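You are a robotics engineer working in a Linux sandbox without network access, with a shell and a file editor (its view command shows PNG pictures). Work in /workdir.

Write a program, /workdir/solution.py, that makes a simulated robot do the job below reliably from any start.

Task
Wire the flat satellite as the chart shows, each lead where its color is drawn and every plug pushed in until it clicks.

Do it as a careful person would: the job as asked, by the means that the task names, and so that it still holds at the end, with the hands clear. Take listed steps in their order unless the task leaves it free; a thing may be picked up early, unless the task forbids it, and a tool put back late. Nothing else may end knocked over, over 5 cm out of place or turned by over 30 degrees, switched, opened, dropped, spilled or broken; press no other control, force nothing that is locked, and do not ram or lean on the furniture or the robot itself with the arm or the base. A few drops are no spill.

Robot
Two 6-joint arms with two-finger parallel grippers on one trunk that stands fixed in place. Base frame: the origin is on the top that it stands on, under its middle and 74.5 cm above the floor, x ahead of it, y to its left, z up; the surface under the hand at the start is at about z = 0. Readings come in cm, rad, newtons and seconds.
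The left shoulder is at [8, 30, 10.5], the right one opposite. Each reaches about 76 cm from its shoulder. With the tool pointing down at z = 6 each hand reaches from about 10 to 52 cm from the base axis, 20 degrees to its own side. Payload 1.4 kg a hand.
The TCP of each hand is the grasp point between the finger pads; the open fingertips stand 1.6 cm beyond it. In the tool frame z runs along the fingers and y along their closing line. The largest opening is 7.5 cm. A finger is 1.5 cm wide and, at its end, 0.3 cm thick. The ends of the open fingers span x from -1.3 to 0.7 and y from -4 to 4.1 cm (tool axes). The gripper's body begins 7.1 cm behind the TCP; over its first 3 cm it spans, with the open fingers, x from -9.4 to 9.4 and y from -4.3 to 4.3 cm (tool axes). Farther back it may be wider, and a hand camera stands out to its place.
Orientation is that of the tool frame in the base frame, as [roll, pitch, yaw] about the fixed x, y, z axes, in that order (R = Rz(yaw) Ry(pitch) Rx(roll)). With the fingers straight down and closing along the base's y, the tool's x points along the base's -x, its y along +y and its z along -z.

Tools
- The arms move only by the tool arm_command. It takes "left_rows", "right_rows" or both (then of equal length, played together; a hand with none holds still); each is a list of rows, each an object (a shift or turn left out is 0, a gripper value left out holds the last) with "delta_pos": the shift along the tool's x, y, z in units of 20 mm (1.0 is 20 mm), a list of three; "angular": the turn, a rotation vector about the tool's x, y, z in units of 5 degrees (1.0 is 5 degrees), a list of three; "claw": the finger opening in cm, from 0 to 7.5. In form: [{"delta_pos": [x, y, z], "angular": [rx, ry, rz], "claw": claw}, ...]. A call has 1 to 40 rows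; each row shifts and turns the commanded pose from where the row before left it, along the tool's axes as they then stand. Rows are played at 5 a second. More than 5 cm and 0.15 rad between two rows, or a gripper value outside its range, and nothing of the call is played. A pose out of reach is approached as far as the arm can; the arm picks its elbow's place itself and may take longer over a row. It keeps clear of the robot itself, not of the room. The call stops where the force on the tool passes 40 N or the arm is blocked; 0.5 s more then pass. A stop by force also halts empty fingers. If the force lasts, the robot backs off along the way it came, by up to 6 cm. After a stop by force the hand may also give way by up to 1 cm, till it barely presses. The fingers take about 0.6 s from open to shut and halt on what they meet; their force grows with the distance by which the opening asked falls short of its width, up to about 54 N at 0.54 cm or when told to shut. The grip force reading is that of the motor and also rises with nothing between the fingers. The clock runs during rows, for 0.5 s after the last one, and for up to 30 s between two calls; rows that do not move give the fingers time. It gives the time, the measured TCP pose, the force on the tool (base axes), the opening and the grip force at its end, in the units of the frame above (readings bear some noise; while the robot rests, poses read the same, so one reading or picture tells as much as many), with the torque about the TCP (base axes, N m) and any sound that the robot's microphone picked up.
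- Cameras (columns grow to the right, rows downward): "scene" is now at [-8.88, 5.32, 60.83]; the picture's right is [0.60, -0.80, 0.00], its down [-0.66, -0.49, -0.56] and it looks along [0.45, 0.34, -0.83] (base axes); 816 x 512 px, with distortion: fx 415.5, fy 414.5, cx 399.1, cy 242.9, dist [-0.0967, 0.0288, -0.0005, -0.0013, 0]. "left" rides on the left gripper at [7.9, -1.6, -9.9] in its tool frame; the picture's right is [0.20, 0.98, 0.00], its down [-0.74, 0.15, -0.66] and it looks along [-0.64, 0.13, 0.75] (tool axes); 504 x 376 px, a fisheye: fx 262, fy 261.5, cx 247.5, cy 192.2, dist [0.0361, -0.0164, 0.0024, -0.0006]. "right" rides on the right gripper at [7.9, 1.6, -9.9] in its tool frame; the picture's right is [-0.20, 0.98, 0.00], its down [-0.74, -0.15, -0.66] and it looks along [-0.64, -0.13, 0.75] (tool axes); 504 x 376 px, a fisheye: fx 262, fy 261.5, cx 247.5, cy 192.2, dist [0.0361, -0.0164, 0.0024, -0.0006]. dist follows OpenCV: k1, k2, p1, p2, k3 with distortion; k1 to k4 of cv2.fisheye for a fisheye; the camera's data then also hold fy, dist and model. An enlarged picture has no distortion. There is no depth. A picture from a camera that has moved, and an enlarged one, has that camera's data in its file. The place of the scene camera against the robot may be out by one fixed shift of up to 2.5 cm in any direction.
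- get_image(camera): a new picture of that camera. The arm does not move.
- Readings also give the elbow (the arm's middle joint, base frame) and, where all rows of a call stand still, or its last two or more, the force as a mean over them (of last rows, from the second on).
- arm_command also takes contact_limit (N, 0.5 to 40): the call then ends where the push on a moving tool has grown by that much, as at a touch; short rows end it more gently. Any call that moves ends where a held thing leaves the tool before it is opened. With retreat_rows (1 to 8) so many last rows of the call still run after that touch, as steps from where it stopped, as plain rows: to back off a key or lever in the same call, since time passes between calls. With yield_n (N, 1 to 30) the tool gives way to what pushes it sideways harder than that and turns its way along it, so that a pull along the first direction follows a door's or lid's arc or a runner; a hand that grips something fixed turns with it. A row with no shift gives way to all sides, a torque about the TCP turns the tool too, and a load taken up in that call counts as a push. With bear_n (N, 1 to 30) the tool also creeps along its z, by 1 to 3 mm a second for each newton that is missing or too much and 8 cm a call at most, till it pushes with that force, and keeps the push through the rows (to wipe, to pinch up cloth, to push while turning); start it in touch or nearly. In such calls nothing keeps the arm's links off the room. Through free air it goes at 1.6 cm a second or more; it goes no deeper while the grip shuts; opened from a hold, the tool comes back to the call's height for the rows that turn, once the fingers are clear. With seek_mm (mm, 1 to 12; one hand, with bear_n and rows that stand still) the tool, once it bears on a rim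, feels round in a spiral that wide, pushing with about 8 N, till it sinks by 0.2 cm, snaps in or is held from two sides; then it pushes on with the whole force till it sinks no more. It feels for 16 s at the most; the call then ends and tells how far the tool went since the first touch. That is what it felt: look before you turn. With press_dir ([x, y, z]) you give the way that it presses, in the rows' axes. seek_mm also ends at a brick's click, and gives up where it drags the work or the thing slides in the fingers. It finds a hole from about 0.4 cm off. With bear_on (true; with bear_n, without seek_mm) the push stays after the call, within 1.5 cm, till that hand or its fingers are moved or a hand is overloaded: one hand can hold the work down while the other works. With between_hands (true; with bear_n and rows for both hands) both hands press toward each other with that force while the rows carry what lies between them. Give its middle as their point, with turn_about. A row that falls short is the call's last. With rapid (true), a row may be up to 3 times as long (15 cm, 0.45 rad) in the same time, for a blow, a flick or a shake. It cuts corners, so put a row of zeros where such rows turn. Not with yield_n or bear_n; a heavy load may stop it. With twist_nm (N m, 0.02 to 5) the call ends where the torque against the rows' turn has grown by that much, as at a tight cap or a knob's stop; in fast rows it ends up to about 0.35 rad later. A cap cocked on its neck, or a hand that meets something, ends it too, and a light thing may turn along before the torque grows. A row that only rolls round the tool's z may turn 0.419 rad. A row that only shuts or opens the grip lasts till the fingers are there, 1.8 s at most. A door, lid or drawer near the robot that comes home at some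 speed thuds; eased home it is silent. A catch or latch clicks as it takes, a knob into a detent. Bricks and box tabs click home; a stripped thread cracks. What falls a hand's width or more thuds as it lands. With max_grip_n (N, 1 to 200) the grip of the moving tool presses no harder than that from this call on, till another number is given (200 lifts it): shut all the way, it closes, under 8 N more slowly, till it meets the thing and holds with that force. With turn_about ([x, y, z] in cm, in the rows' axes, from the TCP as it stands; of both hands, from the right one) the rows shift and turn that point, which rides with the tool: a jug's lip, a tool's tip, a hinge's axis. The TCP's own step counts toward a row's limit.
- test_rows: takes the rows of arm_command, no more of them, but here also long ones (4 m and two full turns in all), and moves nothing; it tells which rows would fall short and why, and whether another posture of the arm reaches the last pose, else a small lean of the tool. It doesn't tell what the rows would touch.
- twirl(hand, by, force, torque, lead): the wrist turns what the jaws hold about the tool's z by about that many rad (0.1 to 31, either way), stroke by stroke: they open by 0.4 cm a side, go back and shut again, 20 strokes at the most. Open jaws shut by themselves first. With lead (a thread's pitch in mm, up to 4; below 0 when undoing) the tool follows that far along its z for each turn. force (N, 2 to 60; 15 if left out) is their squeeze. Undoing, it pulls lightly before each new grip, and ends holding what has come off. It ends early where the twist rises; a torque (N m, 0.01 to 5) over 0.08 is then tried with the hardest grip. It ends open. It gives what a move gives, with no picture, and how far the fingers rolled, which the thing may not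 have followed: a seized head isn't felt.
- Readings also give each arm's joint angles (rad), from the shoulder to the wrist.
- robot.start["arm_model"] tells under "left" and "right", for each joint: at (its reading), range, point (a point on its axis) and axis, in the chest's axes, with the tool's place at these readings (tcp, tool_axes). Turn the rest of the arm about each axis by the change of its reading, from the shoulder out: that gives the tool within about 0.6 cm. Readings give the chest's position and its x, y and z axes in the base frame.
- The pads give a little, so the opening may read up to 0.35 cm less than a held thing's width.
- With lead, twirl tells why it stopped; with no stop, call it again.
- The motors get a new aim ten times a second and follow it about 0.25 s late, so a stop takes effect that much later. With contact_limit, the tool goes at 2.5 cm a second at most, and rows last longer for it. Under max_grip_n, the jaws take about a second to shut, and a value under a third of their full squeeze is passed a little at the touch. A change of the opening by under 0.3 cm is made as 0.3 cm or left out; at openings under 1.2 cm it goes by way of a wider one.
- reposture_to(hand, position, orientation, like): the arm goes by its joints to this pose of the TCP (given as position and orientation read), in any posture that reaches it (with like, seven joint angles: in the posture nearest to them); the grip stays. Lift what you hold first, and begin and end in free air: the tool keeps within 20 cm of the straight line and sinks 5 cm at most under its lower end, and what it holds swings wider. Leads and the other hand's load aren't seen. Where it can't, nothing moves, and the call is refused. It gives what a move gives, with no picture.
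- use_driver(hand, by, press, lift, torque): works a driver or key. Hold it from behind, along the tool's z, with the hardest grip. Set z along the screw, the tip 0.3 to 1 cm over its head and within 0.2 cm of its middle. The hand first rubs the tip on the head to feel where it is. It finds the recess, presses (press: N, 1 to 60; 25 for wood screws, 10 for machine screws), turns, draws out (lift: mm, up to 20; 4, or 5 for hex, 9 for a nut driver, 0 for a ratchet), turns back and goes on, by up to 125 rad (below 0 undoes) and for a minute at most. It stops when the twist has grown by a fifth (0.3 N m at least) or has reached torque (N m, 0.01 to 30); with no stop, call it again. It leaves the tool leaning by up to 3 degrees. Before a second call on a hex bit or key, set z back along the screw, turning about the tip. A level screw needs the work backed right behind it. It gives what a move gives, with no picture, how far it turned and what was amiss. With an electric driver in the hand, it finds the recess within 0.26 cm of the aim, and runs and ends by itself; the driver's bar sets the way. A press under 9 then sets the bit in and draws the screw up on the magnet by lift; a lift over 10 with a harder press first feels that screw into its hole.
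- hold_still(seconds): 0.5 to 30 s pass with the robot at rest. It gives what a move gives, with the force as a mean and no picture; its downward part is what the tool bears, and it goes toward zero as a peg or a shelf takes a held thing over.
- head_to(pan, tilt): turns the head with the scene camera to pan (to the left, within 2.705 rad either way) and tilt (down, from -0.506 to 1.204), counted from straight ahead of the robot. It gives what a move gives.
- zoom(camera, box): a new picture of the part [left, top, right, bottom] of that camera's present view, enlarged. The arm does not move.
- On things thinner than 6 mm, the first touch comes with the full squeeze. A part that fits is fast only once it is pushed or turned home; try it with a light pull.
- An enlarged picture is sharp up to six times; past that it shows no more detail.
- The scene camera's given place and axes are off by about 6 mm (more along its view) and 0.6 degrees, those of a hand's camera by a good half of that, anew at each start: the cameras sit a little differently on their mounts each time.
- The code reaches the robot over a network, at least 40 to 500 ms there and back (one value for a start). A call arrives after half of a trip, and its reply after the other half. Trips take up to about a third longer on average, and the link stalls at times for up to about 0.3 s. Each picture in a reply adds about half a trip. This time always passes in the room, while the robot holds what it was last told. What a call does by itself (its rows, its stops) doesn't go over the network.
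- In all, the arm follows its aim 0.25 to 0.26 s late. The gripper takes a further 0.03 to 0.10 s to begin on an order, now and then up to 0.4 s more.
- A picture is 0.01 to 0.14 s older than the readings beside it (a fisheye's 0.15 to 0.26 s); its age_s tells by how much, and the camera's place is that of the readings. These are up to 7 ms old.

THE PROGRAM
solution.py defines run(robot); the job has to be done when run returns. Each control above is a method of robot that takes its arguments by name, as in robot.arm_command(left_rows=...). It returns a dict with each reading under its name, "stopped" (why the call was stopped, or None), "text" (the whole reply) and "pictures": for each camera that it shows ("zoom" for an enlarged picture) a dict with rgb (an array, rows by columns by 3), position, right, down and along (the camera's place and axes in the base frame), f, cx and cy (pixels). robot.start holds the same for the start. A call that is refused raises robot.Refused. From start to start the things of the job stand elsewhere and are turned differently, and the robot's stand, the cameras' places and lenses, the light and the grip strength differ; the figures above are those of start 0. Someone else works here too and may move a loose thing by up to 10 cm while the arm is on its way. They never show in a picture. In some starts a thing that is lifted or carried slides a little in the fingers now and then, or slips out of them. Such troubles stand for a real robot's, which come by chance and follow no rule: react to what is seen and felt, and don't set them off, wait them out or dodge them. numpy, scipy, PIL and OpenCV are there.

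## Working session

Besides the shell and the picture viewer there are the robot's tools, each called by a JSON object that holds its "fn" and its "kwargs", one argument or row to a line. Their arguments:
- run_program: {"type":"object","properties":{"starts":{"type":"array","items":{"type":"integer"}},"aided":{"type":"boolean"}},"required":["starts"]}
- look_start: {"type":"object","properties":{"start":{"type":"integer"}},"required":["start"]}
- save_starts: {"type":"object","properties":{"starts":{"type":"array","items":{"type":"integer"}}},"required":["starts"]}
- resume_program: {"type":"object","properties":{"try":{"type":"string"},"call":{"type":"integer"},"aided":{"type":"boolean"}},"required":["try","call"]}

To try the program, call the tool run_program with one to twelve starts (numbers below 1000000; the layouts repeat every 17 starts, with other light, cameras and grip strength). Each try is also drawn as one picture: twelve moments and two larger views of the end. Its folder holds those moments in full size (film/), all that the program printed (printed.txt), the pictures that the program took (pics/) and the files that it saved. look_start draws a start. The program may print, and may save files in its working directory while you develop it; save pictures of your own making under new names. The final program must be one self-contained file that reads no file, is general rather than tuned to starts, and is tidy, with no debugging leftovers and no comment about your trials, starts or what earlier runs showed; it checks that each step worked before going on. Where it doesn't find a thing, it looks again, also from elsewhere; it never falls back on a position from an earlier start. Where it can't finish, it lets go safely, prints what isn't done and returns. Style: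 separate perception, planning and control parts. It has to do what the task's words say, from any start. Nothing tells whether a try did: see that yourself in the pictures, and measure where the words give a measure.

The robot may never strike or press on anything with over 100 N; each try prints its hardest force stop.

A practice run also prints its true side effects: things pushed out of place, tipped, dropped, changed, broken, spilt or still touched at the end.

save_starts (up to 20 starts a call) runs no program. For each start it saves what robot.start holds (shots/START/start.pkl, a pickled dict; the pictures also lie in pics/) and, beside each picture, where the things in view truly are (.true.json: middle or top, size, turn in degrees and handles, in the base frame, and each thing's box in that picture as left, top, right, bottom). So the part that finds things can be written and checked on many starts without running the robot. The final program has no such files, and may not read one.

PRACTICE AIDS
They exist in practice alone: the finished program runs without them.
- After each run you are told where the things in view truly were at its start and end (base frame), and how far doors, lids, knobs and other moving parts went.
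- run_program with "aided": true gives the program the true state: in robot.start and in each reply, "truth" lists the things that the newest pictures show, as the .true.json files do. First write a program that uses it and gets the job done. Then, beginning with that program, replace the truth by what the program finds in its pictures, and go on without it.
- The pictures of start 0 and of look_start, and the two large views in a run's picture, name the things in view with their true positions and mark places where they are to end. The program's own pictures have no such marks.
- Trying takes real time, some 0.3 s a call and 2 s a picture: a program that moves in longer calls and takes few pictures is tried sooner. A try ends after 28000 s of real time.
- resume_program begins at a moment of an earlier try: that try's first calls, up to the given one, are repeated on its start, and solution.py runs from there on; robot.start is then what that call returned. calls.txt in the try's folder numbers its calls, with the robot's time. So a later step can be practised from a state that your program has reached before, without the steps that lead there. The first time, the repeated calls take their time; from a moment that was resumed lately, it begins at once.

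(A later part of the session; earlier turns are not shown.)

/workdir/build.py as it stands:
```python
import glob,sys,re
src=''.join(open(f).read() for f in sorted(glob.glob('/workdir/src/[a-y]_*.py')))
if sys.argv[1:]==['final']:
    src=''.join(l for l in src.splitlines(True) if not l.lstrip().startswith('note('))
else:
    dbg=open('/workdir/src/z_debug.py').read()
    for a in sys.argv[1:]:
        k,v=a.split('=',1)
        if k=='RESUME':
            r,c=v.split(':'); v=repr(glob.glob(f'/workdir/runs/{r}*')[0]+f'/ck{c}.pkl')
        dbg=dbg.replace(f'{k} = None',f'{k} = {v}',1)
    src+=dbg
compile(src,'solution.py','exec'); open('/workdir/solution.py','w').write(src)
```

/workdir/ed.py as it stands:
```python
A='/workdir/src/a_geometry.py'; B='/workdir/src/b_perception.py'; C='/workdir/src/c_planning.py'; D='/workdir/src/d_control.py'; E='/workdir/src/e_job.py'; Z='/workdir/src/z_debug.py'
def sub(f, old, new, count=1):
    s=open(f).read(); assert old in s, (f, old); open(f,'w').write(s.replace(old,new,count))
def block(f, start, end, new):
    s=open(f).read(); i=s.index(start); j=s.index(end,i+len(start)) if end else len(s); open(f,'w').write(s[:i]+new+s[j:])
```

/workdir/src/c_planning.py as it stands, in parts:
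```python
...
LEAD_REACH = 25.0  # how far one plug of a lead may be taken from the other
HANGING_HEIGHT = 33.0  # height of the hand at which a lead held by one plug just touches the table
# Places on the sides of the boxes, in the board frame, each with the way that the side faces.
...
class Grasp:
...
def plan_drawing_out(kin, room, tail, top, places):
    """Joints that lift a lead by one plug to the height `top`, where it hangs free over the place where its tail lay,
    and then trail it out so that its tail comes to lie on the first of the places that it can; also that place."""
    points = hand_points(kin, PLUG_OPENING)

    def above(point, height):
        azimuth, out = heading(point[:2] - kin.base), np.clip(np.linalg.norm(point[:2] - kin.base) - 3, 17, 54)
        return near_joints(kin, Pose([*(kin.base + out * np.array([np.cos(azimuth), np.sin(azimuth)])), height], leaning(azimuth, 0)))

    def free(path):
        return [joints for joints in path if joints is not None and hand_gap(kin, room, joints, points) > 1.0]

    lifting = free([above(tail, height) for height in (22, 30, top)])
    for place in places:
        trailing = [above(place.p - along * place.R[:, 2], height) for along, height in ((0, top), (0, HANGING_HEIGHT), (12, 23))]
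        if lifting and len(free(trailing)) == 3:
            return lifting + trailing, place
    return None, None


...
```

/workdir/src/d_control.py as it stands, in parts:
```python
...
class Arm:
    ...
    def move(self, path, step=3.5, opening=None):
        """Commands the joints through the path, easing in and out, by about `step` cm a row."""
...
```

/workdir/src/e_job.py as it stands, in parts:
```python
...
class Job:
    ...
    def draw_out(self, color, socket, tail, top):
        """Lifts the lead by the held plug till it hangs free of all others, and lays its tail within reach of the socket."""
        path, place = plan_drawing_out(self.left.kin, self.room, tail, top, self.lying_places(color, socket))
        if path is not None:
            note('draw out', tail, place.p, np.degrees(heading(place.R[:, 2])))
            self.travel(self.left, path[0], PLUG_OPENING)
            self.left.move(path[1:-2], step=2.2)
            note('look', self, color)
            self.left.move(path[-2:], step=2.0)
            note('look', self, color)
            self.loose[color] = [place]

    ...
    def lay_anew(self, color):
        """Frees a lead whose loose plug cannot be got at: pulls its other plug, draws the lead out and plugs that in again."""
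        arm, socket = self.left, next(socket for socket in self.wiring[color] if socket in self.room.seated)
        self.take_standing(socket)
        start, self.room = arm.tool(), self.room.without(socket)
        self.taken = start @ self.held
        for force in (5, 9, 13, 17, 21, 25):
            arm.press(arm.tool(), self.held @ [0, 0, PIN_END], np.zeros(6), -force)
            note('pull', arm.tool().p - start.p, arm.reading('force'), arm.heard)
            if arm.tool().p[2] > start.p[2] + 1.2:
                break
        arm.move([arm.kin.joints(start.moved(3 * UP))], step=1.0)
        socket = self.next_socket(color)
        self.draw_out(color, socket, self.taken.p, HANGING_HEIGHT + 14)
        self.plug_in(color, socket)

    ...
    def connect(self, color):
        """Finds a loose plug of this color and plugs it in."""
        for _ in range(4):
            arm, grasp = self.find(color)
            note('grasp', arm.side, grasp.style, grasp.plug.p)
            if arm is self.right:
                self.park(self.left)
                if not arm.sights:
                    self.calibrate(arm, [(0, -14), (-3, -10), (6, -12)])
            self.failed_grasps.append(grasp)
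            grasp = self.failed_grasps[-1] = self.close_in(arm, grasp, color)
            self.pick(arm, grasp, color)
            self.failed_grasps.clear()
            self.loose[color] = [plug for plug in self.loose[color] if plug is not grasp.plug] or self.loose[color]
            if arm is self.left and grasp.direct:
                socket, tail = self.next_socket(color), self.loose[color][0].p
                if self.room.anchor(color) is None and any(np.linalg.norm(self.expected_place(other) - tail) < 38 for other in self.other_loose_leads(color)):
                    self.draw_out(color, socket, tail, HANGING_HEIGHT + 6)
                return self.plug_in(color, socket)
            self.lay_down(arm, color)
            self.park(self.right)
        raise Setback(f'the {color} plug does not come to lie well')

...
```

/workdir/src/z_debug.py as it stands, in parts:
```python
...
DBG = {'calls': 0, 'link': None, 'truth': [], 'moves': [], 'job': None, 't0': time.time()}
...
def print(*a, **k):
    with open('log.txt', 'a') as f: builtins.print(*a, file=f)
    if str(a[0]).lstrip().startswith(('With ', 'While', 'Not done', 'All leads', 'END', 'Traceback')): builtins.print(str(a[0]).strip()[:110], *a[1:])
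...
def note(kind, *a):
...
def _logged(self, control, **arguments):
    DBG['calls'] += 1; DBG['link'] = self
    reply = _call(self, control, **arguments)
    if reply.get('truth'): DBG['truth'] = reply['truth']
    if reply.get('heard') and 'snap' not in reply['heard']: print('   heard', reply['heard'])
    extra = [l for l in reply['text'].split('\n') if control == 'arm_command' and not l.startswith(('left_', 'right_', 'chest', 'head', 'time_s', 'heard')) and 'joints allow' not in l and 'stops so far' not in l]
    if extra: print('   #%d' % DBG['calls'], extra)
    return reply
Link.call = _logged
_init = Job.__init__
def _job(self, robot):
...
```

```bash
cd /workdir && grep -v -E "sight|offsets|aim| push |tip err|mount|chart|board|held|before" runs/024_start0/log.txt | cut -c1-230; for s in 7 9 13; do echo == $s; grep -E "draw out|look|With|grasp|standing|lay " runs/024_start$s/log.txt | sed -E "s/\('[bgy]', \[[^)]*\),? ?//g" | cut -c1-200; done
```

```text
24s #14 ========= orange ['POWER A', 'COMPUTER POWER'] real 41
29s #16 hand sees orange [16.95 51.24  1.06] yaw 153 s0.50 TRUE [16.3, 51.0, 0.8] yaw -209 tilt 89; [18.36 55.33  0.91] yaw 155 s0.40 TRUE [17.7, 55.0, 0.8] yaw -205 tilt 90; 
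29s #16 grasp left (True, -0.2, 0, 0, 0) [16.95 51.24  1.06]
34s #18 hand sees orange [17.   51.39  0.95] yaw 151 s0.60 TRUE [16.3, 51.0, 0.8] yaw -209 tilt 89; [18.37 55.37  1.02] yaw 157 s0.46 TRUE [17.7, 55.0, 0.8] yaw -205 tilt 90; 
36s #20 refine [16.91 51.45  0.99] d [-0.09  0.06  0.04] yaw 152 rise 3 [0.98 0.18 1.  ]  TRUE [16.3, 51.0, 0.8] yaw -209 tilt 89
44s #24 draw out [18.37 55.37  1.02] [27.24 48.04  0.74] 160.4281826366305
53s #26 look [24.94 46.16 38.65] [('r', [11.2, 46.3, 0.8], -110.0, 90), ('r', [15.3, 44.3, 0.8], -108.0, 90), ('o', [27.7, 49.0, 10.0], 43.0, 5), ('o', [24.2, 46.7, 37.1], -149.0, 27), ('y', [6.8, 59.7, 0.8], -145.0, 90), ('y', [9
58s #29 look [35.52 42.73 23.12] [('r', [11.2, 46.3, 0.8], -110.0, 90), ('r', [15.3, 44.3, 0.8], -108.0, 90), ('o', [34.1, 48.3, 1.2], 35.0, 69), ('o', [34.3, 42.7, 21.7], -163.0, 59), ('y', [6.8, 59.7, 0.8], -145.0, 90), ('y', [9
60s #31 wall (-3.5, 18.2, 1.5707963267948966, 0.62)
79s #42 yaw POWER A -0.0
The orange plug clicked into POWER A.
113s #60 ========= orange ['COMPUTER POWER'] real 234
122s #65 standing [-0.01 -0.06  0.08] 1.37 [-1.2, 0.0, 1.9]
123s #66 pull [0.04 0.03 0.04] [-0.5, -0.6, -3.8] 
125s #67 pull [0.06 0.02 0.07] [-0.8, 0.1, -8.2] 
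127s #68 pull [ 0.09 -0.    0.16] [-3.0, -0.3, -11.3] 
   heard pop
129s #69 pull [ 2.54 -0.02  3.13] [-1.2, -0.6, -2.2] pop
131s #70 draw out [35.87 30.1   4.93] [27.24 48.07  0.74] 160.4281826366305
139s #72 look [24.96 46.1  46.46] [('o', [26.1, 48.8, 20.2], 48.0, 4), ('o', [24.8, 47.2, 45.8], -146.0, 49), ('b', [24.5, -12.9, 0.8], -173.0, 90), ('b', [24.9, -17.0, 0.8], -173.0, 90)]
145s #75 look [35.48 42.67 23.21] [('r', [11.2, 46.3, 0.8], -110.0, 90), ('o', [33.1, 46.3, 1.6], 27.0, 54), ('o', [35.1, 42.9, 21.9], -167.0, 3), ('y', [6.8, 59.7, 0.8], -145.0, 90), ('y', [9.2, 56.2, 0.8], -145.0, 90), ('b', [24
146s #77 yaw POWER A -0.0
The orange plug clicked into POWER A.
176s #94 ========= orange ['COMPUTER POWER'] real 386
179s #96 hand sees orange [34.02 45.59  0.36] yaw 131 s0.39 TRUE [33.0, 45.1, 0.8] yaw -236 tilt 88; 
179s #96 grasp left (True, 0, 0, 0, 0) [34.02 45.59  0.36]
184s #98 hand sees orange [34.03 45.15  0.48] yaw 128 s0.57 TRUE [33.0, 45.1, 0.8] yaw -236 tilt 88; 
187s #100 refine [33.75 45.41  1.14] d [-0.28  0.26  0.65] yaw 129 rise 5 [1.   0.22 1.  ]  TRUE [33.0, 45.1, 0.8] yaw -236 tilt 88
195s #104 wall (0.5, 18.2, 1.5707963267948966, 0.62)
218s #116 yaw COMPUTER POWER 20.0
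The orange plug clicked into COMPUTER POWER.
255s #135 ========= orange [] real 553
264s #140 standing [ 0.01 -0.12 -0.09] 1.36 [-0.9, 1.2, 1.1]
266s #141 press home [23.87 24.53  6.02] [-1.9, 1.6, 6.8] 
268s #142 press home [23.84 24.58  5.97] [0.3, 0.1, 13.5] 
269s #143 press home [23.77 24.59  5.8 ] [0.4, 0.9, 19.0] 
271s #144 press home [23.6  24.66  5.65] [-1.6, 1.8, 24.1] 
277s #148 hand sees red [[11.2, 46.3, 0.8], [15.3, 44.3, 0.8]]
284s #152 inspect {'POWER A': np.float64(0.04), 'COMPUTER POWER': np.float64(0.02)}



END seated 2 real 616
== 7
31s #16 grasp left (True, -0.2, 0, 0, 0) [ 7.39 49.05  0.89]
49s #25 draw out [ 8.38 52.58  0.7 ] [16.57 45.19  0.74] -176.65350555813657
58s #27 look [15.64 43.7  38.79] [('r', [14.4, 56.6, 0.8], -179.0, 90), ('r', [24.5, 42.3, 0.8], -119.0, 90), ('o', [24.9, 47.9, 10.3], 38.0, 5), ('o', [17.5, 44.1, 37.0], -117.0, 25), ]
64s #30 look [25.9  44.44 22.93] [('r', [14.4, 56.6, 0.8], -179.0, 90), ('r', [24.5, 42.3, 0.8], -119.0, 90), ('o', [24.1, 55.9, 1.2], 42.0, 69), ('o', [27.4, 44.3, 21.5], -141.0, 65), ]
124s #64 standing [-0.12 -0.02 -0.06] 1.38 [0.8, 0.8, 2.6]
136s #70 draw out [32.54 29.7   4.81] [29.06 47.69  0.74] 148.96902673401405
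144s #72 look [26.66 45.69 46.75] [('r', [24.8, 41.9, 0.8], -122.0, 90), ('o', [30.6, 46.3, 20.2], 30.0, 6), ('o', [29.5, 46.4, 46.0], -136.0, 47), ]
150s #75 look [36.04 40.76 23.17] [('r', [14.4, 56.6, 0.8], -179.0, 90), ('r', [24.8, 41.9, 0.8], -122.0, 90), ('o', [35.7, 44.6, 1.6], 16.0, 57), ('o', [38.6, 41.2, 22.0], -148.0, 2), ]
184s #95 grasp left (True, 0.15, 0, 0, 0) [32.71 43.21  0.45]
287s #149 standing [ 0.01  0.06 -0.18] 1.38 [-1.1, -1.2, 1.0]
== 9
27s #16 grasp left (True, -0.2, 0, 0, 0) [14.7  51.56  0.75]
41s #24 draw out [14.89 47.24  0.84] [17.39 43.02  0.74] -176.65350555813657
48s #26 look [17.14 42.91 38.69] [('r', [16.9, 44.7, 0.8], -104.0, 90), ('r', [23.1, 43.5, 0.8], -99.0, 90), ('o', [16.3, 43.4, 37.4], -126.0, 20), ('o', [17.8, 48.9, 10.7], 27.0, 7), ]
53s #29 look [26.57 42.12 23.33] [('r', [17.1, 44.7, 0.7], -105.0, 90), ('r', [23.1, 43.5, 0.8], -99.0, 90), ('o', [25.2, 41.9, 21.8], -147.0, 59), ('o', [19.2, 47.6, 1.6], -44.0, 73), ]
112s #66 standing [ 0.03  0.08 -0.16] 1.36 [0.3, 0.6, 1.7]
121s #71 draw out [35.95 30.11  4.73] [27.39 48.    0.74] 160.4281826366305
129s #73 look [25.17 45.93 46.5 ] [('r', [17.2, 44.4, 0.8], -111.0, 90), ('r', [25.4, 42.0, 0.8], -96.0, 90), ('o', [25.1, 47.0, 46.1], -132.0, 45), ('o', [26.9, 52.0, 20.7], 17.0, 5), ]
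135s #76 look [35.71 42.8  23.23] [('r', [17.2, 44.4, 0.8], -111.0, 90), ('r', [25.4, 42.0, 0.8], -96.0, 90), ('o', [35.3, 43.1, 22.1], -145.0, 2), ('o', [35.5, 48.1, 1.6], -62.0, 56), ]
191s #110 grasp left (True, 0, 0, 0, 0) [36.11 47.53  0.62]
267s #152 standing [ 0.06 -0.02 -0.09] 1.36 [-0.1, -0.9, 2.1]
== 13
30s #16 grasp left (True, -0.2, 0, 0, 0) [15.69 52.69  0.61]
47s #24 draw out [16.98 56.73  0.7 ] [28.11 45.89  0.74] 160.4281826366305
55s #26 look [25.35 44.28 38.61] [('r', [14.5, 47.8, 0.8], -153.0, 90), ('r', [16.4, 44.0, 0.8], -154.0, 90), ('o', [31.4, 51.1, 10.3], 59.0, 6), ('o', [26.3, 44.3, 37.0], -154.0, 29), ]
61s #29 look [36.25 40.94 23.11] [('r', [14.5, 47.8, 0.8], -153.0, 90), ('r', [16.4, 44.0, 0.8], -154.0, 90), ('o', [33.4, 44.1, 1.2], 89.0, 69), ('o', [36.6, 40.5, 21.6], -165.0, 62), ]
143s #74 standing [ 0.05  0.15 -0.14] 1.36 [-1.8, 0.3, 2.6]
153s #79 draw out [39.43 30.52  4.81] [30.67 45.84  0.74] 160.4281826366305
161s #81 look [28.38 44.26 46.83] [('o', [31.8, 44.6, 20.8], 71.0, 8), ('o', [29.9, 44.6, 46.1], -155.0, 47), ]
168s #84 look [39.08 40.96 23.28] [('r', [14.5, 47.8, 0.8], -153.0, 90), ('o', [38.1, 44.6, 1.6], 56.0, 56), ('o', [40.1, 40.8, 22.0], -172.0, 0), ]
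201s #104 grasp left (True, 0, 0, 0, 0) [37.66 44.12  0.49]
287s #146 standing [-0.07  0.03 -0.17] 1.36 [-1.5, 0.0, 0.9]
```

```bash
cd /workdir && cat > /tmp/e3.py <<'E'
from ed import *
sub(C,"HANGING_HEIGHT = 33.0","HANGING_HEIGHT = 30.0")
sub(C,"np.linalg.norm(point[:2] - kin.base) - 3, 17, 54)","np.linalg.norm(point[:2] - kin.base) - 4, 16, 54)")
sub(C,"for along, height in ((0, top), (0, HANGING_HEIGHT), (12, 23))]","for along, height in ((0, top), (0, HANGING_HEIGHT), (8, 26), (14, 20))]")
sub(C,"len(free(trailing)) == 3","len(free(trailing)) == 4")
sub(C,"for height in (22, 30, top)])","for height in (22, HANGING_HEIGHT, top)])")
sub(E,"""            self.left.move(path[1:-2], step=2.2)
            note('look', self, color)
            self.left.move(path[-2:], step=2.0)
""","""            self.left.move(path[1:-3], step=2.2)
            self.left.move(path[-3:], step=2.0)
""")
sub(E,"HANGING_HEIGHT + 6","HANGING_HEIGHT + 7")
sub(E,"HANGING_HEIGHT + 14","HANGING_HEIGHT + 15")
sub(Z,"    if reply.get('truth'): DBG['truth'] = reply['truth']\n","""    if reply.get('truth'):
        DBG['truth'] = reply['truth']
        for x in reply['truth']:
            if x['name'].endswith('plug') and x['tilt'] < 12 and x['centre'][2] < 5.5:
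                key = (x['name'], round(x['centre'][0] / 2), round(x['centre'][1] / 2)); old = DBG.setdefault('z', {}).get(key); DBG['z'][key] = x['centre'][2]
                if old is not None and x['centre'][2] > old + 0.05: print('   RAISED #%d' % DBG['calls'], x['name'], x['centre'])
""")
E
python3 /tmp/e3.py && python3 build.py MAX_REAL=3000 LOOK=1
```

```text
(no output)
```

{"fn": "run_program", "kwargs": {
  "starts": [0,4,7,9,14,3,6,8,12,13,15,16],
  "aided": true
}}

```text
start 0: the program ran to its end; ended at 1085 s after 575 calls; force stops 0; side effects: none; picture: runs/025_start0/film.png
truly, at the start (base frame, cm): red lead middle [23.2, 46.8, 0.5]; red plug middle [13.0, 46.2, 0.7], turned -74.0 degrees; red plug middle [14.3, 42.3, 0.7], turned -75.0 degrees; orange lead middle [25.8, 48.6, 0.4]; orange plug middle [17.7, 55.0, 0.8], turned -115.0 degrees; orange plug middle [16.3, 51.0, 0.8], turned -119.0 degrees; yellow lead middle [16.1, 63.6, 0.3]; yellow plug middle [6.8, 59.7, 0.8], turned -55.0 degrees; yellow plug middle [9.2, 56.2, 0.8], turned -55.0 degrees; blue lead middle [34.5, -13.8, 0.3]; blue plug middle [24.5, -12.9, 0.8], turned -83.0 degrees; blue plug middle [24.9, -17.0, 0.8], turned -83.0 degrees; green lead middle [24.6, -6.9, 0.3]; green plug middle [14.4, -6.7, 0.8], turned -79.0 degrees; green plug middle [15.2, -10.8, 0.8], turned -79.0 degrees; wiring chart middle [50.8, 19.3, 13.3], turned -91.0 degrees
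truly, at the end (base frame, cm): red lead middle [29.3, 42.1, 2.1]; red plug middle [28.3, 47.2, 0.8], turned -91.0 degrees; red plug middle [24.3, 49.9, 0.9], turned 73.0 degrees; orange lead middle [31.6, 30.9, 6.4]; orange plug middle [23.4, 24.5, 4.9], turned 179.0 degrees; orange plug middle [35.0, 30.0, 4.9], turned -105.0 degrees; yellow lead middle [38.1, 17.3, 5.4]; yellow plug middle [35.0, 15.3, 4.9], turned -138.0 degrees; yellow plug middle [35.0, 25.0, 4.9], turned -83.0 degrees; blue lead middle [30.1, 11.4, 6.4]; blue plug middle [35.0, 9.7, 4.9], turned -79.0 degrees; blue plug middle [23.4, 19.5, 4.9], turned -18.0 degrees; green lead middle [28.6, 10.0, 10.2]; green plug middle [23.4, 6.0, 4.9], turned -135.0 degrees; green plug middle [23.4, 14.5, 4.9], turned -54.0 degrees; wiring chart middle [50.8, 19.3, 13.3], turned -91.0 degrees
With the yellow lead: the plug does not turn upright in this grip.
With the blue lead: the plug does not turn upright in this grip.
With the blue lead: the fingers missed the plug.
With the blue lead: the plug does not turn upright in this grip.
With the blue lead: the plug does not turn upright in this grip.
With the red lead: the lids are not plain to see.
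With the red lead: the lids are not plain to see.
With the red lead: the red plug is not under the fingers.
With the red lead: the plug does not turn upright in this grip.
END seated 8 real 3061

start 4: the program ran to its end; ended at 928 s after 575 calls; force stops 0; side effects: none; picture: runs/025_start4/film.png
truly, at the start (base frame, cm): red lead middle [31.8, 51.3, 0.3]; red plug middle [21.9, 49.1, 0.8], turned -64.0 degrees; red plug middle [23.9, 44.7, 0.8], turned -62.0 degrees; orange lead middle [21.4, 48.0, 0.3]; orange plug middle [11.3, 47.2, 0.8], turned -73.0 degrees; orange plug middle [12.5, 43.1, 0.8], turned -73.0 degrees; yellow lead middle [17.3, 65.6, 0.3]; yellow plug middle [7.6, 68.6, 0.8], turned -95.0 degrees; yellow plug middle [7.2, 64.5, 0.8], turned -95.0 degrees; blue lead middle [13.9, -9.7, 0.3]; blue plug middle [3.8, -9.7, 0.8], turned -78.0 degrees; blue plug middle [4.7, -13.8, 0.8], turned -78.0 degrees; green lead middle [24.9, -7.5, 0.4]; green plug middle [15.2, -4.5, 0.8], turned -95.0 degrees; green plug middle [14.8, -8.7, 0.8], turned -95.0 degrees; wiring chart middle [46.3, 23.6, 13.3], turned -85.0 degrees
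truly, at the end (base frame, cm): red lead middle [36.5, 37.9, 10.2]; red plug middle [31.0, 41.8, 1.6], turned -126.0 degrees; red plug middle [30.0, 35.0, 4.9], turned -74.0 degrees; orange lead middle [21.4, 26.6, 7.5]; orange plug middle [30.0, 30.0, 4.9], turned -71.0 degrees; orange plug middle [18.4, 24.4, 4.9], turned -48.0 degrees; yellow lead middle [31.4, 15.7, 7.3]; yellow plug middle [30.0, 15.3, 4.9], turned -142.0 degrees; yellow plug middle [30.0, 25.0, 4.9], turned -83.0 degrees; blue lead middle [24.2, 10.9, 7.0]; blue plug middle [30.0, 9.7, 4.9], turned -117.0 degrees; blue plug middle [18.4, 19.5, 4.9], turned -26.0 degrees; green lead middle [23.9, 9.9, 9.8]; green plug middle [18.4, 6.0, 4.9], turned -125.0 degrees; green plug middle [18.3, 14.5, 4.9], turned -69.0 degrees; wiring chart middle [46.3, 23.6, 13.3], turned -85.0 degrees
With the blue lead: the left arm fell short.
With the blue lead: the plug does not turn upright in this grip.
With the orange lead: the plug does not turn upright in this grip.
With the green lead: the plug does not turn upright in this grip.
END seated 9 real 3094

start 7: the program ran to its end; ended at 1100 s after 552 calls; force stops 0; side effects: none; picture: runs/025_start7/film.png
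truly, at the start (base frame, cm): red lead middle [34.4, 48.2, 0.3]; red plug middle [24.3, 47.3, 0.8], turned -72.0 degrees; red plug middle [25.6, 43.4, 0.8], turned -73.0 degrees; orange lead middle [19.8, 48.0, 0.3]; orange plug middle [10.8, 52.7, 0.8], turned -105.0 degrees; orange plug middle [9.7, 48.7, 0.8], turned -105.0 degrees; yellow lead middle [15.7, 64.3, 0.3]; yellow plug middle [5.6, 62.9, 0.8], turned -70.0 degrees; yellow plug middle [7.1, 59.0, 0.8], turned -70.0 degrees; blue lead middle [21.0, -6.0, 0.3]; blue plug middle [11.0, -4.6, 0.8], turned -86.0 degrees; blue plug middle [11.3, -8.8, 0.8], turned -86.0 degrees; green lead middle [15.5, 3.4, 0.5]; green plug middle [7.2, 8.9, 0.8], turned -80.0 degrees; green plug middle [7.9, 4.8, 0.8], turned -80.0 degrees; wiring chart middle [52.6, 19.9, 13.3], turned -88.0 degrees
truly, at the end (base frame, cm): red lead middle [28.9, 51.8, 1.1]; red plug middle [34.8, 43.9, 0.8], turned -108.0 degrees; red plug middle [23.6, 52.8, 1.0], turned 131.0 degrees; orange lead middle [31.4, 31.1, 6.5]; orange plug middle [23.5, 24.5, 4.9], turned -122.0 degrees; orange plug middle [35.1, 30.0, 4.9], turned -105.0 degrees; yellow lead middle [37.5, 16.0, 7.1]; yellow plug middle [35.0, 15.3, 4.9], turned -120.0 degrees; yellow plug middle [35.0, 25.0, 4.9], turned -83.0 degrees; blue lead middle [31.9, 16.4, 12.3]; blue plug middle [35.0, 9.7, 4.9], turned -85.0 degrees; blue plug middle [23.4, 19.5, 4.9], turned -21.0 degrees; green lead middle [28.6, 11.2, 9.1]; green plug middle [23.4, 6.0, 4.9], turned -135.0 degrees; green plug middle [23.4, 14.5, 4.9], turned -105.0 degrees; wiring chart middle [52.6, 19.9, 13.3], turned -88.0 degrees
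With the red lead: the lids are not plain to see.
With the red lead: the lids are not plain to see.
With the red lead: the plug does not turn upright in this grip.
With the red lead: the plug does not turn upright in this grip.
With the red lead: the lids are not plain to see.
END seated 8 real 3112

start 9: the program ran to its end; ended at 961 s after 539 calls; force stops 1, the hardest at 40 N; side effects: none; picture: runs/025_start9/film.png
truly, at the start (base frame, cm): red lead middle [32.6, 49.6, 0.5]; red plug middle [22.5, 48.8, 0.8], turned -74.0 degrees; red plug middle [23.7, 44.7, 0.7], turned -73.0 degrees; orange lead middle [23.8, 50.0, 0.3]; orange plug middle [13.7, 51.3, 0.8], turned -85.0 degrees; orange plug middle [14.1, 47.1, 0.8], turned -85.0 degrees; yellow lead middle [23.3, 59.6, 0.3]; yellow plug middle [13.2, 59.7, 0.8], turned -79.0 degrees; yellow plug middle [14.1, 55.6, 0.8], turned -79.0 degrees; blue lead middle [31.6, -23.0, 0.3]; blue plug middle [23.1, -17.5, 0.8], turned -111.0 degrees; blue plug middle [21.6, -21.4, 0.8], turned -111.0 degrees; green lead middle [19.4, -0.6, 0.3]; green plug middle [9.1, -0.1, 0.8], turned -55.0 degrees; green plug middle [11.5, -3.5, 0.8], turned -55.0 degrees; wiring chart middle [50.5, 20.2, 13.3], turned -90.0 degrees
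truly, at the end (base frame, cm): red lead middle [31.0, 39.1, 10.8]; red plug middle [23.4, 33.5, 4.9], turned -82.0 degrees; red plug middle [35.0, 35.0, 4.9], turned -74.0 degrees; orange lead middle [31.1, 31.6, 6.5]; orange plug middle [23.4, 24.5, 4.9], turned -129.0 degrees; orange plug middle [35.0, 30.0, 4.9], turned -100.0 degrees; yellow lead middle [33.0, 16.5, 7.3]; yellow plug middle [35.0, 25.0, 4.9], turned -83.0 degrees; yellow plug middle [35.0, 15.3, 4.9], turned 75.0 degrees; blue lead middle [32.0, 16.7, 11.6]; blue plug middle [35.0, 9.7, 4.9], turned -89.0 degrees; blue plug middle [23.4, 19.5, 4.9], turned -15.0 degrees; green lead middle [27.5, 10.0, 7.7]; green plug middle [23.4, 6.0, 4.9], turned -131.0 degrees; green plug middle [23.4, 14.5, 4.9], turned -42.0 degrees
With the yellow lead: the plug is not plain to see in the fingers.
With the orange lead: the plug does not turn upright in this grip.
With the green lead: the left arm stopped in row 1 (left hand): the force on the tool passed its limit at 40 N
With the green lead: the fingers missed the plug.
All leads are plugged in.
END seated 10 real 2940

start 14: the program ran to its end; ended at 1006 s after 588 calls; force stops 1, the hardest at 43 N; side effects: none; picture: runs/025_start14/film.png
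truly, at the start (base frame, cm): red lead middle [36.2, 45.8, 0.3]; red plug middle [26.3, 47.2, 0.8], turned -86.0 degrees; red plug middle [26.6, 43.0, 0.8], turned -86.0 degrees; orange lead middle [20.0, 44.7, 0.4]; orange plug middle [13.6, 43.7, 0.8], turned -113.0 degrees; orange plug middle [12.0, 39.8, 0.8], turned -113.0 degrees; yellow lead middle [18.4, 51.9, 0.3]; yellow plug middle [8.3, 52.5, 0.8], turned -81.0 degrees; yellow plug middle [9.0, 48.4, 0.8], turned -81.0 degrees; blue lead middle [33.4, -24.0, 0.3]; blue plug middle [24.8, -18.8, 0.8], turned -110.0 degrees; blue plug middle [23.4, -22.7, 0.8], turned -110.0 degrees; green lead middle [18.6, -1.4, 0.5]; green plug middle [11.1, 5.6, 0.8], turned -118.0 degrees; green plug middle [9.1, 1.9, 0.8], turned -118.0 degrees; heater collar middle [25.5, 103.0, 1.4], turned -90.0 degrees
truly, at the end (base frame, cm): red lead middle [40.2, 39.9, 5.8]; red plug middle [30.6, 40.1, 0.8], turned -82.0 degrees; red plug middle [34.9, 35.0, 4.9], turned -45.0 degrees; orange lead middle [29.8, 28.9, 7.6]; orange plug middle [35.0, 30.0, 4.9], turned -79.0 degrees; orange plug middle [23.4, 24.5, 4.9], turned -72.0 degrees; yellow lead middle [40.0, 19.3, 7.7]; yellow plug middle [35.0, 25.0, 4.9], turned -82.0 degrees; yellow plug middle [35.0, 15.3, 4.9], turned -66.0 degrees; blue lead middle [30.2, 10.9, 6.7]; blue plug middle [35.0, 9.7, 4.9], turned -89.0 degrees; blue plug middle [23.3, 19.5, 4.9], turned -46.0 degrees; green lead middle [27.7, 9.0, 7.3]; green plug middle [23.3, 14.5, 4.9], turned 160.0 degrees; green plug middle [23.4, 6.0, 4.9], turned -114.0 degrees; wiring chart middle [51.7, 18.9, 13.3], turned -86.0 degrees
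With the blue lead: the fingers missed the plug.
With the orange lead: the left arm fell short.
With the orange lead: the plug does not turn upright in this grip.
With the green lead: the left arm stopped in row 4 (left hand): the force on the tool passed its limit at 43 N
With the green lead: the green plug is not where it was seen.
With the red lead: the lids are not plain to see.
END seated 9 real 3155

start 3: the program ran to its end; ended at 1106 s after 658 calls; force stops 0; side effects: none; picture: runs/025_start3/film.png
truly, at the start (base frame, cm): red lead middle [34.3, 41.9, 0.3]; red plug middle [25.8, 46.3, 0.8], turned -115.0 degrees; red plug middle [24.0, 42.5, 0.8], turned -115.0 degrees; orange lead middle [45.6, 52.4, 0.3]; orange plug middle [35.7, 54.8, 0.8], turned -92.0 degrees; orange plug middle [35.6, 50.6, 0.8], turned -92.0 degrees; yellow lead middle [37.0, 68.8, 0.3]; yellow plug middle [27.2, 66.1, 0.8], turned -63.0 degrees; yellow plug middle [29.1, 62.4, 0.8], turned -63.0 degrees; blue lead middle [28.9, -8.0, 0.3]; blue plug middle [19.6, -11.9, 0.8], turned -56.0 degrees; blue plug middle [22.0, -15.3, 0.8], turned -56.0 degrees; green lead middle [45.4, -6.8, 0.3]; green plug middle [36.4, -6.1, 0.8], turned -90.0 degrees; green plug middle [36.4, -10.3, 0.8], turned -89.0 degrees; heater collar middle [35.5, 103.0, 1.4], turned -90.0 degrees
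truly, at the end (base frame, cm): red lead middle [50.8, 36.7, 6.2]; red plug middle [45.0, 35.0, 4.9], turned -90.0 degrees; red plug middle [42.0, 40.2, 0.8], turned -116.0 degrees; orange lead middle [40.4, 24.4, 12.0]; orange plug middle [45.0, 29.9, 4.9], turned -78.0 degrees; orange plug middle [33.4, 24.5, 4.9], turned 36.0 degrees; yellow lead middle [50.2, 19.4, 9.1]; yellow plug middle [44.9, 15.3, 4.9], turned -139.0 degrees; yellow plug middle [45.0, 25.0, 4.9], turned -64.0 degrees; blue lead middle [42.1, 16.4, 11.6]; blue plug middle [45.0, 9.7, 4.9], turned -106.0 degrees; blue plug middle [33.4, 19.5, 4.9], turned -23.0 degrees; green lead middle [35.5, 6.9, 6.3]; green plug middle [33.4, 14.5, 4.9], turned -91.0 degrees; green plug middle [33.4, 6.0, 4.9], turned -105.0 degrees; wiring chart middle [60.4, 14.5, 13.3], turned -91.0 degrees
With the orange lead: the plug does not turn upright in this grip.
With the green lead: a pose is out of reach.
With the green lead: a pose is out of reach.
With the green lead: a pose is out of reach.
With the green lead: a pose is out of reach.
With the green lead: the plug does not turn upright in this grip.
With the green lead: the fingers missed the plug.
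END seated 9 real 3218

start 6: the program ran to its end; ended at 1010 s after 580 calls; force stops 1, the hardest at 40 N; side effects: none; picture: runs/025_start6/film.png
truly, at the start (base frame, cm): red lead middle [28.6, 42.9, 0.3]; red plug middle [19.5, 47.0, 0.8], turned -106.0 degrees; red plug middle [18.4, 43.0, 0.8], turned -106.0 degrees; orange lead middle [18.3, 51.8, 0.3]; orange plug middle [8.6, 48.8, 0.8], turned -61.0 degrees; orange plug middle [10.7, 45.1, 0.8], turned -61.0 degrees; yellow lead middle [38.7, 73.6, 0.3]; yellow plug middle [29.2, 70.3, 0.8], turned -59.0 degrees; yellow plug middle [31.4, 66.7, 0.8], turned -59.0 degrees; blue lead middle [20.6, -15.9, 0.3]; blue plug middle [11.3, -12.2, 0.8], turned -100.0 degrees; blue plug middle [10.5, -16.3, 0.8], turned -100.0 degrees; green lead middle [32.2, -1.9, 0.3]; green plug middle [21.9, -3.3, 0.8], turned -53.0 degrees; green plug middle [24.4, -6.7, 0.8], turned -53.0 degrees; wiring chart middle [51.7, 21.5, 13.3], turned -88.0 degrees
truly, at the end (base frame, cm): red lead middle [39.4, 40.3, 5.8]; red plug middle [29.0, 40.8, 0.9], turned -98.0 degrees; red plug middle [35.0, 35.0, 4.9], turned -96.0 degrees; orange lead middle [31.3, 31.4, 6.6]; orange plug middle [23.4, 24.5, 4.9], turned -141.0 degrees; orange plug middle [35.0, 30.0, 4.9], turned -82.0 degrees; yellow lead middle [38.5, 19.4, 4.9]; yellow plug middle [35.0, 15.3, 4.9], turned 156.0 degrees; yellow plug middle [35.0, 25.1, 5.0], turned -83.0 degrees; blue lead middle [29.0, 10.6, 7.0]; blue plug middle [35.0, 9.7, 4.9], turned -111.0 degrees; blue plug middle [23.4, 19.5, 4.9], turned -63.0 degrees; green lead middle [27.4, 7.9, 11.5]; green plug middle [23.3, 14.5, 4.9], turned -140.0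 degrees; green plug middle [23.4, 6.0, 4.9], turned -113.0 degrees; wiring chart middle [51.7, 21.5, 13.3], turned -88.0 degrees
With the yellow lead: the yellow plug is not where it was seen.
With the yellow lead: the yellow plug is not where it was seen.
With the yellow lead: the left arm stopped in row 5 (left hand): the force on the tool passed its limit at 40 
With the yellow lead: the left arm stopped in row 5 (left hand): the held thing left the tool; the commanded p
With the blue lead: the plug does not turn upright in this grip.
With the green lead: the plug does not turn upright in this grip.
END seated 9 real 3006

start 8: the program ran to its end; ended at 990 s after 522 calls; force stops 0; side effects: none; picture: runs/025_start8/film.png
truly, at the start (base frame, cm): red lead middle [37.7, 44.2, 0.3]; red plug middle [28.3, 47.9, 0.8], turned -99.0 degrees; red plug middle [27.6, 43.7, 0.8], turned -99.0 degrees; orange lead middle [49.1, 52.0, 0.3]; orange plug middle [41.8, 59.0, 0.8], turned -121.0 degrees; orange plug middle [39.6, 55.4, 0.8], turned -121.0 degrees; yellow lead middle [31.3, 58.6, 0.3]; yellow plug middle [21.7, 61.8, 0.8], turned -96.0 degrees; yellow plug middle [21.2, 57.6, 0.8], turned -96.0 degrees; blue lead middle [49.8, -13.7, 0.3]; blue plug middle [39.8, -12.6, 0.8], turned -84.0 degrees; blue plug middle [40.2, -16.8, 0.8], turned -84.0 degrees; green lead middle [27.4, -2.9, 0.3]; green plug middle [17.6, 0.0, 0.8], turned -94.0 degrees; green plug middle [17.3, -4.2, 0.8], turned -94.0 degrees; heater collar middle [35.5, 103.0, 1.4], turned -90.0 degrees
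truly, at the end (base frame, cm): red lead middle [41.0, 37.0, 5.4]; red plug middle [45.1, 35.0, 4.9], turned -15.0 degrees; red plug middle [27.0, 37.9, 1.5], turned 63.0 degrees; orange lead middle [41.4, 31.3, 6.5]; orange plug middle [33.4, 24.5, 4.9], turned -136.0 degrees; orange plug middle [45.0, 30.0, 4.9], turned -78.0 degrees; yellow lead middle [49.5, 18.5, 6.6]; yellow plug middle [45.0, 15.3, 4.9], turned -176.0 degrees; yellow plug middle [45.0, 25.0, 4.9], turned -83.0 degrees; blue lead middle [39.6, 11.0, 6.3]; blue plug middle [45.0, 9.7, 4.9], turned -84.0 degrees; blue plug middle [33.4, 19.5, 4.9], turned -49.0 degrees; green lead middle [38.1, 10.2, 11.5]; green plug middle [33.4, 6.0, 4.9], turned -104.0 degrees; green plug middle [33.4, 14.5, 4.9], turned -60.0 degrees; wiring chart middle [61.3, 24.0, 13.3], turned -86.0 degrees
With the blue lead: the plug does not turn upright in this grip.
END seated 9 real 3028

start 12: the program ran to its end; ended at 1012 s after 520 calls; force stops 0; side effects: none; picture: runs/025_start12/film.png
truly, at the start (base frame, cm): red lead middle [40.4, 44.7, 0.3]; red plug middle [30.9, 48.0, 0.8], turned -97.0 degrees; red plug middle [30.3, 43.9, 0.8], turned -97.0 degrees; orange lead middle [22.7, 55.6, 0.3]; orange plug middle [13.0, 58.5, 0.8], turned -95.0 degrees; orange plug middle [12.7, 54.3, 0.8], turned -95.0 degrees; yellow lead middle [33.6, 68.2, 0.3]; yellow plug middle [23.5, 67.5, 0.8], turned -74.0 degrees; yellow plug middle [24.7, 63.4, 0.8], turned -74.0 degrees; blue lead middle [20.7, -10.6, 0.3]; blue plug middle [12.5, -4.7, 0.8], turned -113.0 degrees; blue plug middle [10.8, -8.6, 0.8], turned -114.0 degrees; green lead middle [29.2, -8.1, 0.4]; green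 plug middle [19.8, -4.3, 0.8], turned -100.0 degrees; green plug middle [19.1, -8.5, 0.8], turned -99.0 degrees; wiring chart middle [51.7, 10.9, 13.3], turned -94.0 degrees
truly, at the end (base frame, cm): red lead middle [30.0, 36.1, 13.3]; red plug middle [35.0, 35.0, 4.9], turned -74.0 degrees; red plug middle [23.4, 33.5, 4.9], turned 148.0 degrees; orange lead middle [31.3, 31.6, 7.0]; orange plug middle [23.5, 24.5, 4.9], turned -109.0 degrees; orange plug middle [35.0, 30.0, 4.9], turned -99.0 degrees; yellow lead middle [38.0, 17.0, 5.6]; yellow plug middle [35.0, 15.3, 4.9], turned -138.0 degrees; yellow plug middle [35.0, 25.0, 4.9], turned -106.0 degrees; blue lead middle [30.4, 11.2, 6.5]; blue plug middle [35.0, 9.7, 4.9], turned -107.0 degrees; blue plug middle [23.4, 19.5, 4.9], turned -22.0 degrees; green lead middle [28.9, 9.7, 8.9]; green plug middle [23.4, 14.5, 4.9], turned -164.0 degrees; green plug middle [23.4, 6.0, 4.9], turned -109.0 degrees
With the orange lead: the fingers missed the plug.
With the red lead: the lids are not plain to see.
END seated 10 real 3097

start 13: the program ran to its end; ended at 1127 s after 549 calls; force stops 0; side effects: none; picture: runs/025_start13/film.png
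truly, at the start (base frame, cm): red lead middle [24.3, 50.3, 0.4]; red plug middle [14.6, 47.7, 0.7], turned -65.0 degrees; orange lead middle [26.9, 51.6, 0.5]; orange plug middle [18.0, 56.3, 0.7], turned -106.0 degrees; orange plug middle [16.6, 52.0, 0.7], turned -102.0 degrees; yellow lead middle [43.8, 63.8, 0.3]; yellow plug middle [34.3, 67.1, 0.8], turned -97.0 degrees; yellow plug middle [33.8, 63.0, 0.8], turned -97.0 degrees; blue lead middle [45.1, -11.1, 0.3]; blue plug middle [36.1, -5.9, 0.8], turned -96.0 degrees; blue plug middle [35.7, -10.1, 0.8], turned -96.0 degrees; green lead middle [25.7, -4.8, 0.3]; green plug middle [15.6, -4.0, 0.8], turned -83.0 degrees; green plug middle [16.1, -8.2, 0.8], turned -83.0 degrees; wiring chart middle [56.9, 11.1, 13.3], turned -87.0 degrees
truly, at the end (base frame, cm): red lead middle [34.0, 50.2, 0.9]; red plug middle [31.2, 41.3, 0.7], turned -6.0 degrees; red plug middle [26.9, 46.8, 1.2], turned -71.0 degrees; orange lead middle [36.3, 30.8, 6.3]; orange plug middle [28.4, 24.5, 4.9], turned -148.0 degrees; orange plug middle [40.0, 30.0, 4.9], turned -107.0 degrees; yellow lead middle [43.1, 17.1, 5.4]; yellow plug middle [40.0, 15.3, 4.9], turned -113.0 degrees; yellow plug middle [40.0, 25.0, 4.9], turned -84.0 degrees; blue lead middle [34.1, 10.7, 7.1]; blue plug middle [40.0, 9.7, 4.9], turned -106.0 degrees; blue plug middle [28.3, 19.5, 4.9], turned -27.0 degrees; green lead middle [28.2, 7.3, 6.2]; green plug middle [28.4, 14.5, 4.9], turned 150.0 degrees; green plug middle [28.4, 6.0, 4.9], turned -109.0 degrees
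With the blue lead: a pose is out of reach.
With the blue lead: a pose is out of reach.
With the blue lead: a pose is out of reach.
With the green lead: the plug does not turn upright in this grip.
With the red lead: the lids are not plain to see.
With the red lead: the lids are not plain to see.
With the red lead: the lids are not plain to see.
END seated 8 real 3105

start 15: the program ran to its end; ended at 1026 s after 497 calls; force stops 0; side effects: none; picture: runs/025_start15/film.png
truly, at the start (base frame, cm): red lead middle [30.2, 36.9, 2.8]; red plug middle [21.2, 39.9, 0.7], turned -93.0 degrees; red plug middle [20.9, 35.6, 0.8], turned -93.0 degrees; orange lead middle [42.9, 47.5, 0.3]; orange plug middle [36.6, 55.5, 0.8], turned -129.0 degrees; orange plug middle [33.9, 52.2, 0.8], turned -129.0 degrees; yellow lead middle [41.5, 62.8, 0.3]; yellow plug middle [31.4, 62.2, 0.8], turned -98.0 degrees; blue lead middle [25.1, -14.0, 0.3]; blue plug middle [16.4, -9.0, 0.8], turned -108.0 degrees; blue plug middle [15.1, -12.9, 0.8], turned -108.0 degrees; green lead middle [30.8, -3.8, 0.3]; green plug middle [22.0, 1.1, 0.8], turned -107.0 degrees; green plug middle [20.7, -2.9, 0.8], turned -107.0 degrees
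truly, at the end (base frame, cm): red lead middle [30.3, 37.2, 2.4]; red plug middle [21.0, 40.2, 0.8], turned -98.0 degrees; red plug middle [21.1, 35.8, 0.8], turned -100.0 degrees; orange lead middle [46.4, 37.1, 3.9]; orange plug middle [34.8, 44.5, 0.7], turned -87.0 degrees; orange plug middle [45.0, 30.0, 4.9], turned -127.0 degrees; yellow lead middle [47.3, 16.8, 7.4]; yellow plug middle [45.0, 25.0, 4.9], turned 7.0 degrees; yellow plug middle [45.0, 15.3, 4.9], turned 45.0 degrees; blue lead middle [39.5, 10.8, 6.9]; blue plug middle [45.0, 9.7, 4.9], turned -83.0 degrees; blue plug middle [33.3, 19.5, 4.9], turned -116.0 degrees; green lead middle [30.8, -3.8, 0.3]; wiring chart middle [61.4, 18.6, 13.3], turned -88.0 degrees
With the yellow lead: the plug does not turn upright in this grip.
With the yellow lead: the plug does not turn upright in this grip.
With the blue lead: the plug does not turn upright in this grip.
With the orange lead: the plug does not turn upright in this grip.
With the orange lead: the plug does not turn upright in this grip.
With the orange lead: the plug does not turn upright in this grip.
With the orange lead: the plug does not turn upright in this grip.
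END seated 5 real 3025

start 16: the program ran to its end; ended at 1101 s after 528 calls; force stops 0; side effects: none; picture: runs/025_start16/film.png
truly, at the start (base frame, cm): red lead middle [28.3, 49.5, 0.3]; red plug middle [18.9, 45.8, 0.8], turned -56.0 degrees; red plug middle [21.2, 42.3, 0.8], turned -56.0 degrees; orange lead middle [28.7, 59.0, 0.3]; orange plug middle [19.4, 55.0, 0.8], turned -54.0 degrees; orange plug middle [21.9, 51.6, 0.8], turned -54.0 degrees; yellow lead middle [38.6, 72.1, 0.3]; yellow plug middle [28.5, 71.3, 0.8], turned -73.0 degrees; yellow plug middle [29.7, 67.3, 0.8], turned -73.0 degrees; blue lead middle [20.9, -6.9, 0.3]; blue plug middle [10.9, -8.7, 0.8], turned -68.0 degrees; blue plug middle [12.5, -12.6, 0.8], turned -68.0 degrees; green lead middle [21.9, -1.6, 0.5]; green plug middle [14.8, 5.7, 0.8], turned -120.0 degrees; green plug middle [12.7, 2.1, 0.8], turned -120.0 degrees; wiring chart middle [57.5, 22.4, 13.3], turned -89.0 degrees
truly, at the end (base frame, cm): red lead middle [36.7, 38.7, 9.3]; red plug middle [28.4, 33.5, 4.9], turned -113.0 degrees; red plug middle [39.9, 34.8, 5.2], turned -78.0 degrees; orange lead middle [36.4, 31.0, 6.3]; orange plug middle [28.5, 24.5, 4.9], turned -161.0 degrees; orange plug middle [40.0, 30.0, 4.9], turned -85.0 degrees; yellow lead middle [43.9, 18.5, 5.1]; yellow plug middle [40.0, 15.3, 4.9], turned 178.0 degrees; yellow plug middle [40.0, 25.0, 4.9], turned -83.0 degrees; blue lead middle [34.9, 11.0, 6.8]; blue plug middle [40.0, 9.7, 4.9], turned -101.0 degrees; blue plug middle [28.4, 19.5, 4.9], turned -111.0 degrees; green lead middle [33.6, 9.9, 9.1]; green plug middle [28.4, 14.5, 4.9], turned -163.0 degrees; green plug middle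 [28.4, 6.0, 4.9], turned -109.0 degrees
With the blue lead: the plug does not turn upright in this grip.
With the orange lead: the plug does not turn upright in this grip.
With the green lead: the plug does not turn upright in this grip.
END seated 10 real 3154
```

```bash
cd /workdir && ls && wc -l src/*.py && cat build.py && ls runs 2>/dev/null | tail -30
```

```text
build.py
dev
ed.py
exp_probe.py
exp_stiff.py
mont.py
pics
pm.py
runs
shots
solution.py
src
src_016
src_017
src_021
src_022
start0
v
  177 src/a_geometry.py
  512 src/b_perception.py
  353 src/c_planning.py
  177 src/d_control.py
  566 src/e_job.py
  104 src/z_debug.py
 1889 total
import glob,sys,re
src=''.join(open(f).read() for f in sorted(glob.glob('/workdir/src/[a-y]_*.py')))
if sys.argv[1:]==['final']:
    src=''.join(l for l in src.splitlines(True) if not l.lstrip().startswith('note('))
else:
    dbg=open('/workdir/src/z_debug.py').read()
    for a in sys.argv[1:]:
        k,v=a.split('=',1)
        if k=='RESUME':
            r,c=v.split(':'); v=repr(glob.glob(f'/workdir/runs/{r}*')[0]+f'/ck{c}.pkl')
        dbg=dbg.replace(f'{k} = None',f'{k} = {v}',1)
    src+=dbg
compile(src,'solution.py','exec'); open('/workdir/solution.py','w').write(src)
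022_start2
022_start4
022_start5
022_start7
022_start9
023_start0
023_start12
023_start13
023_start14
023_start16
023_start4
023_start6
023_start7
023_start9
024_start0
024_start13
024_start7
024_start9
025_start0
025_start12
025_start13
025_start14
025_start15
025_start16
025_start3
025_start4
025_start6
025_start7
025_start8
025_start9
```

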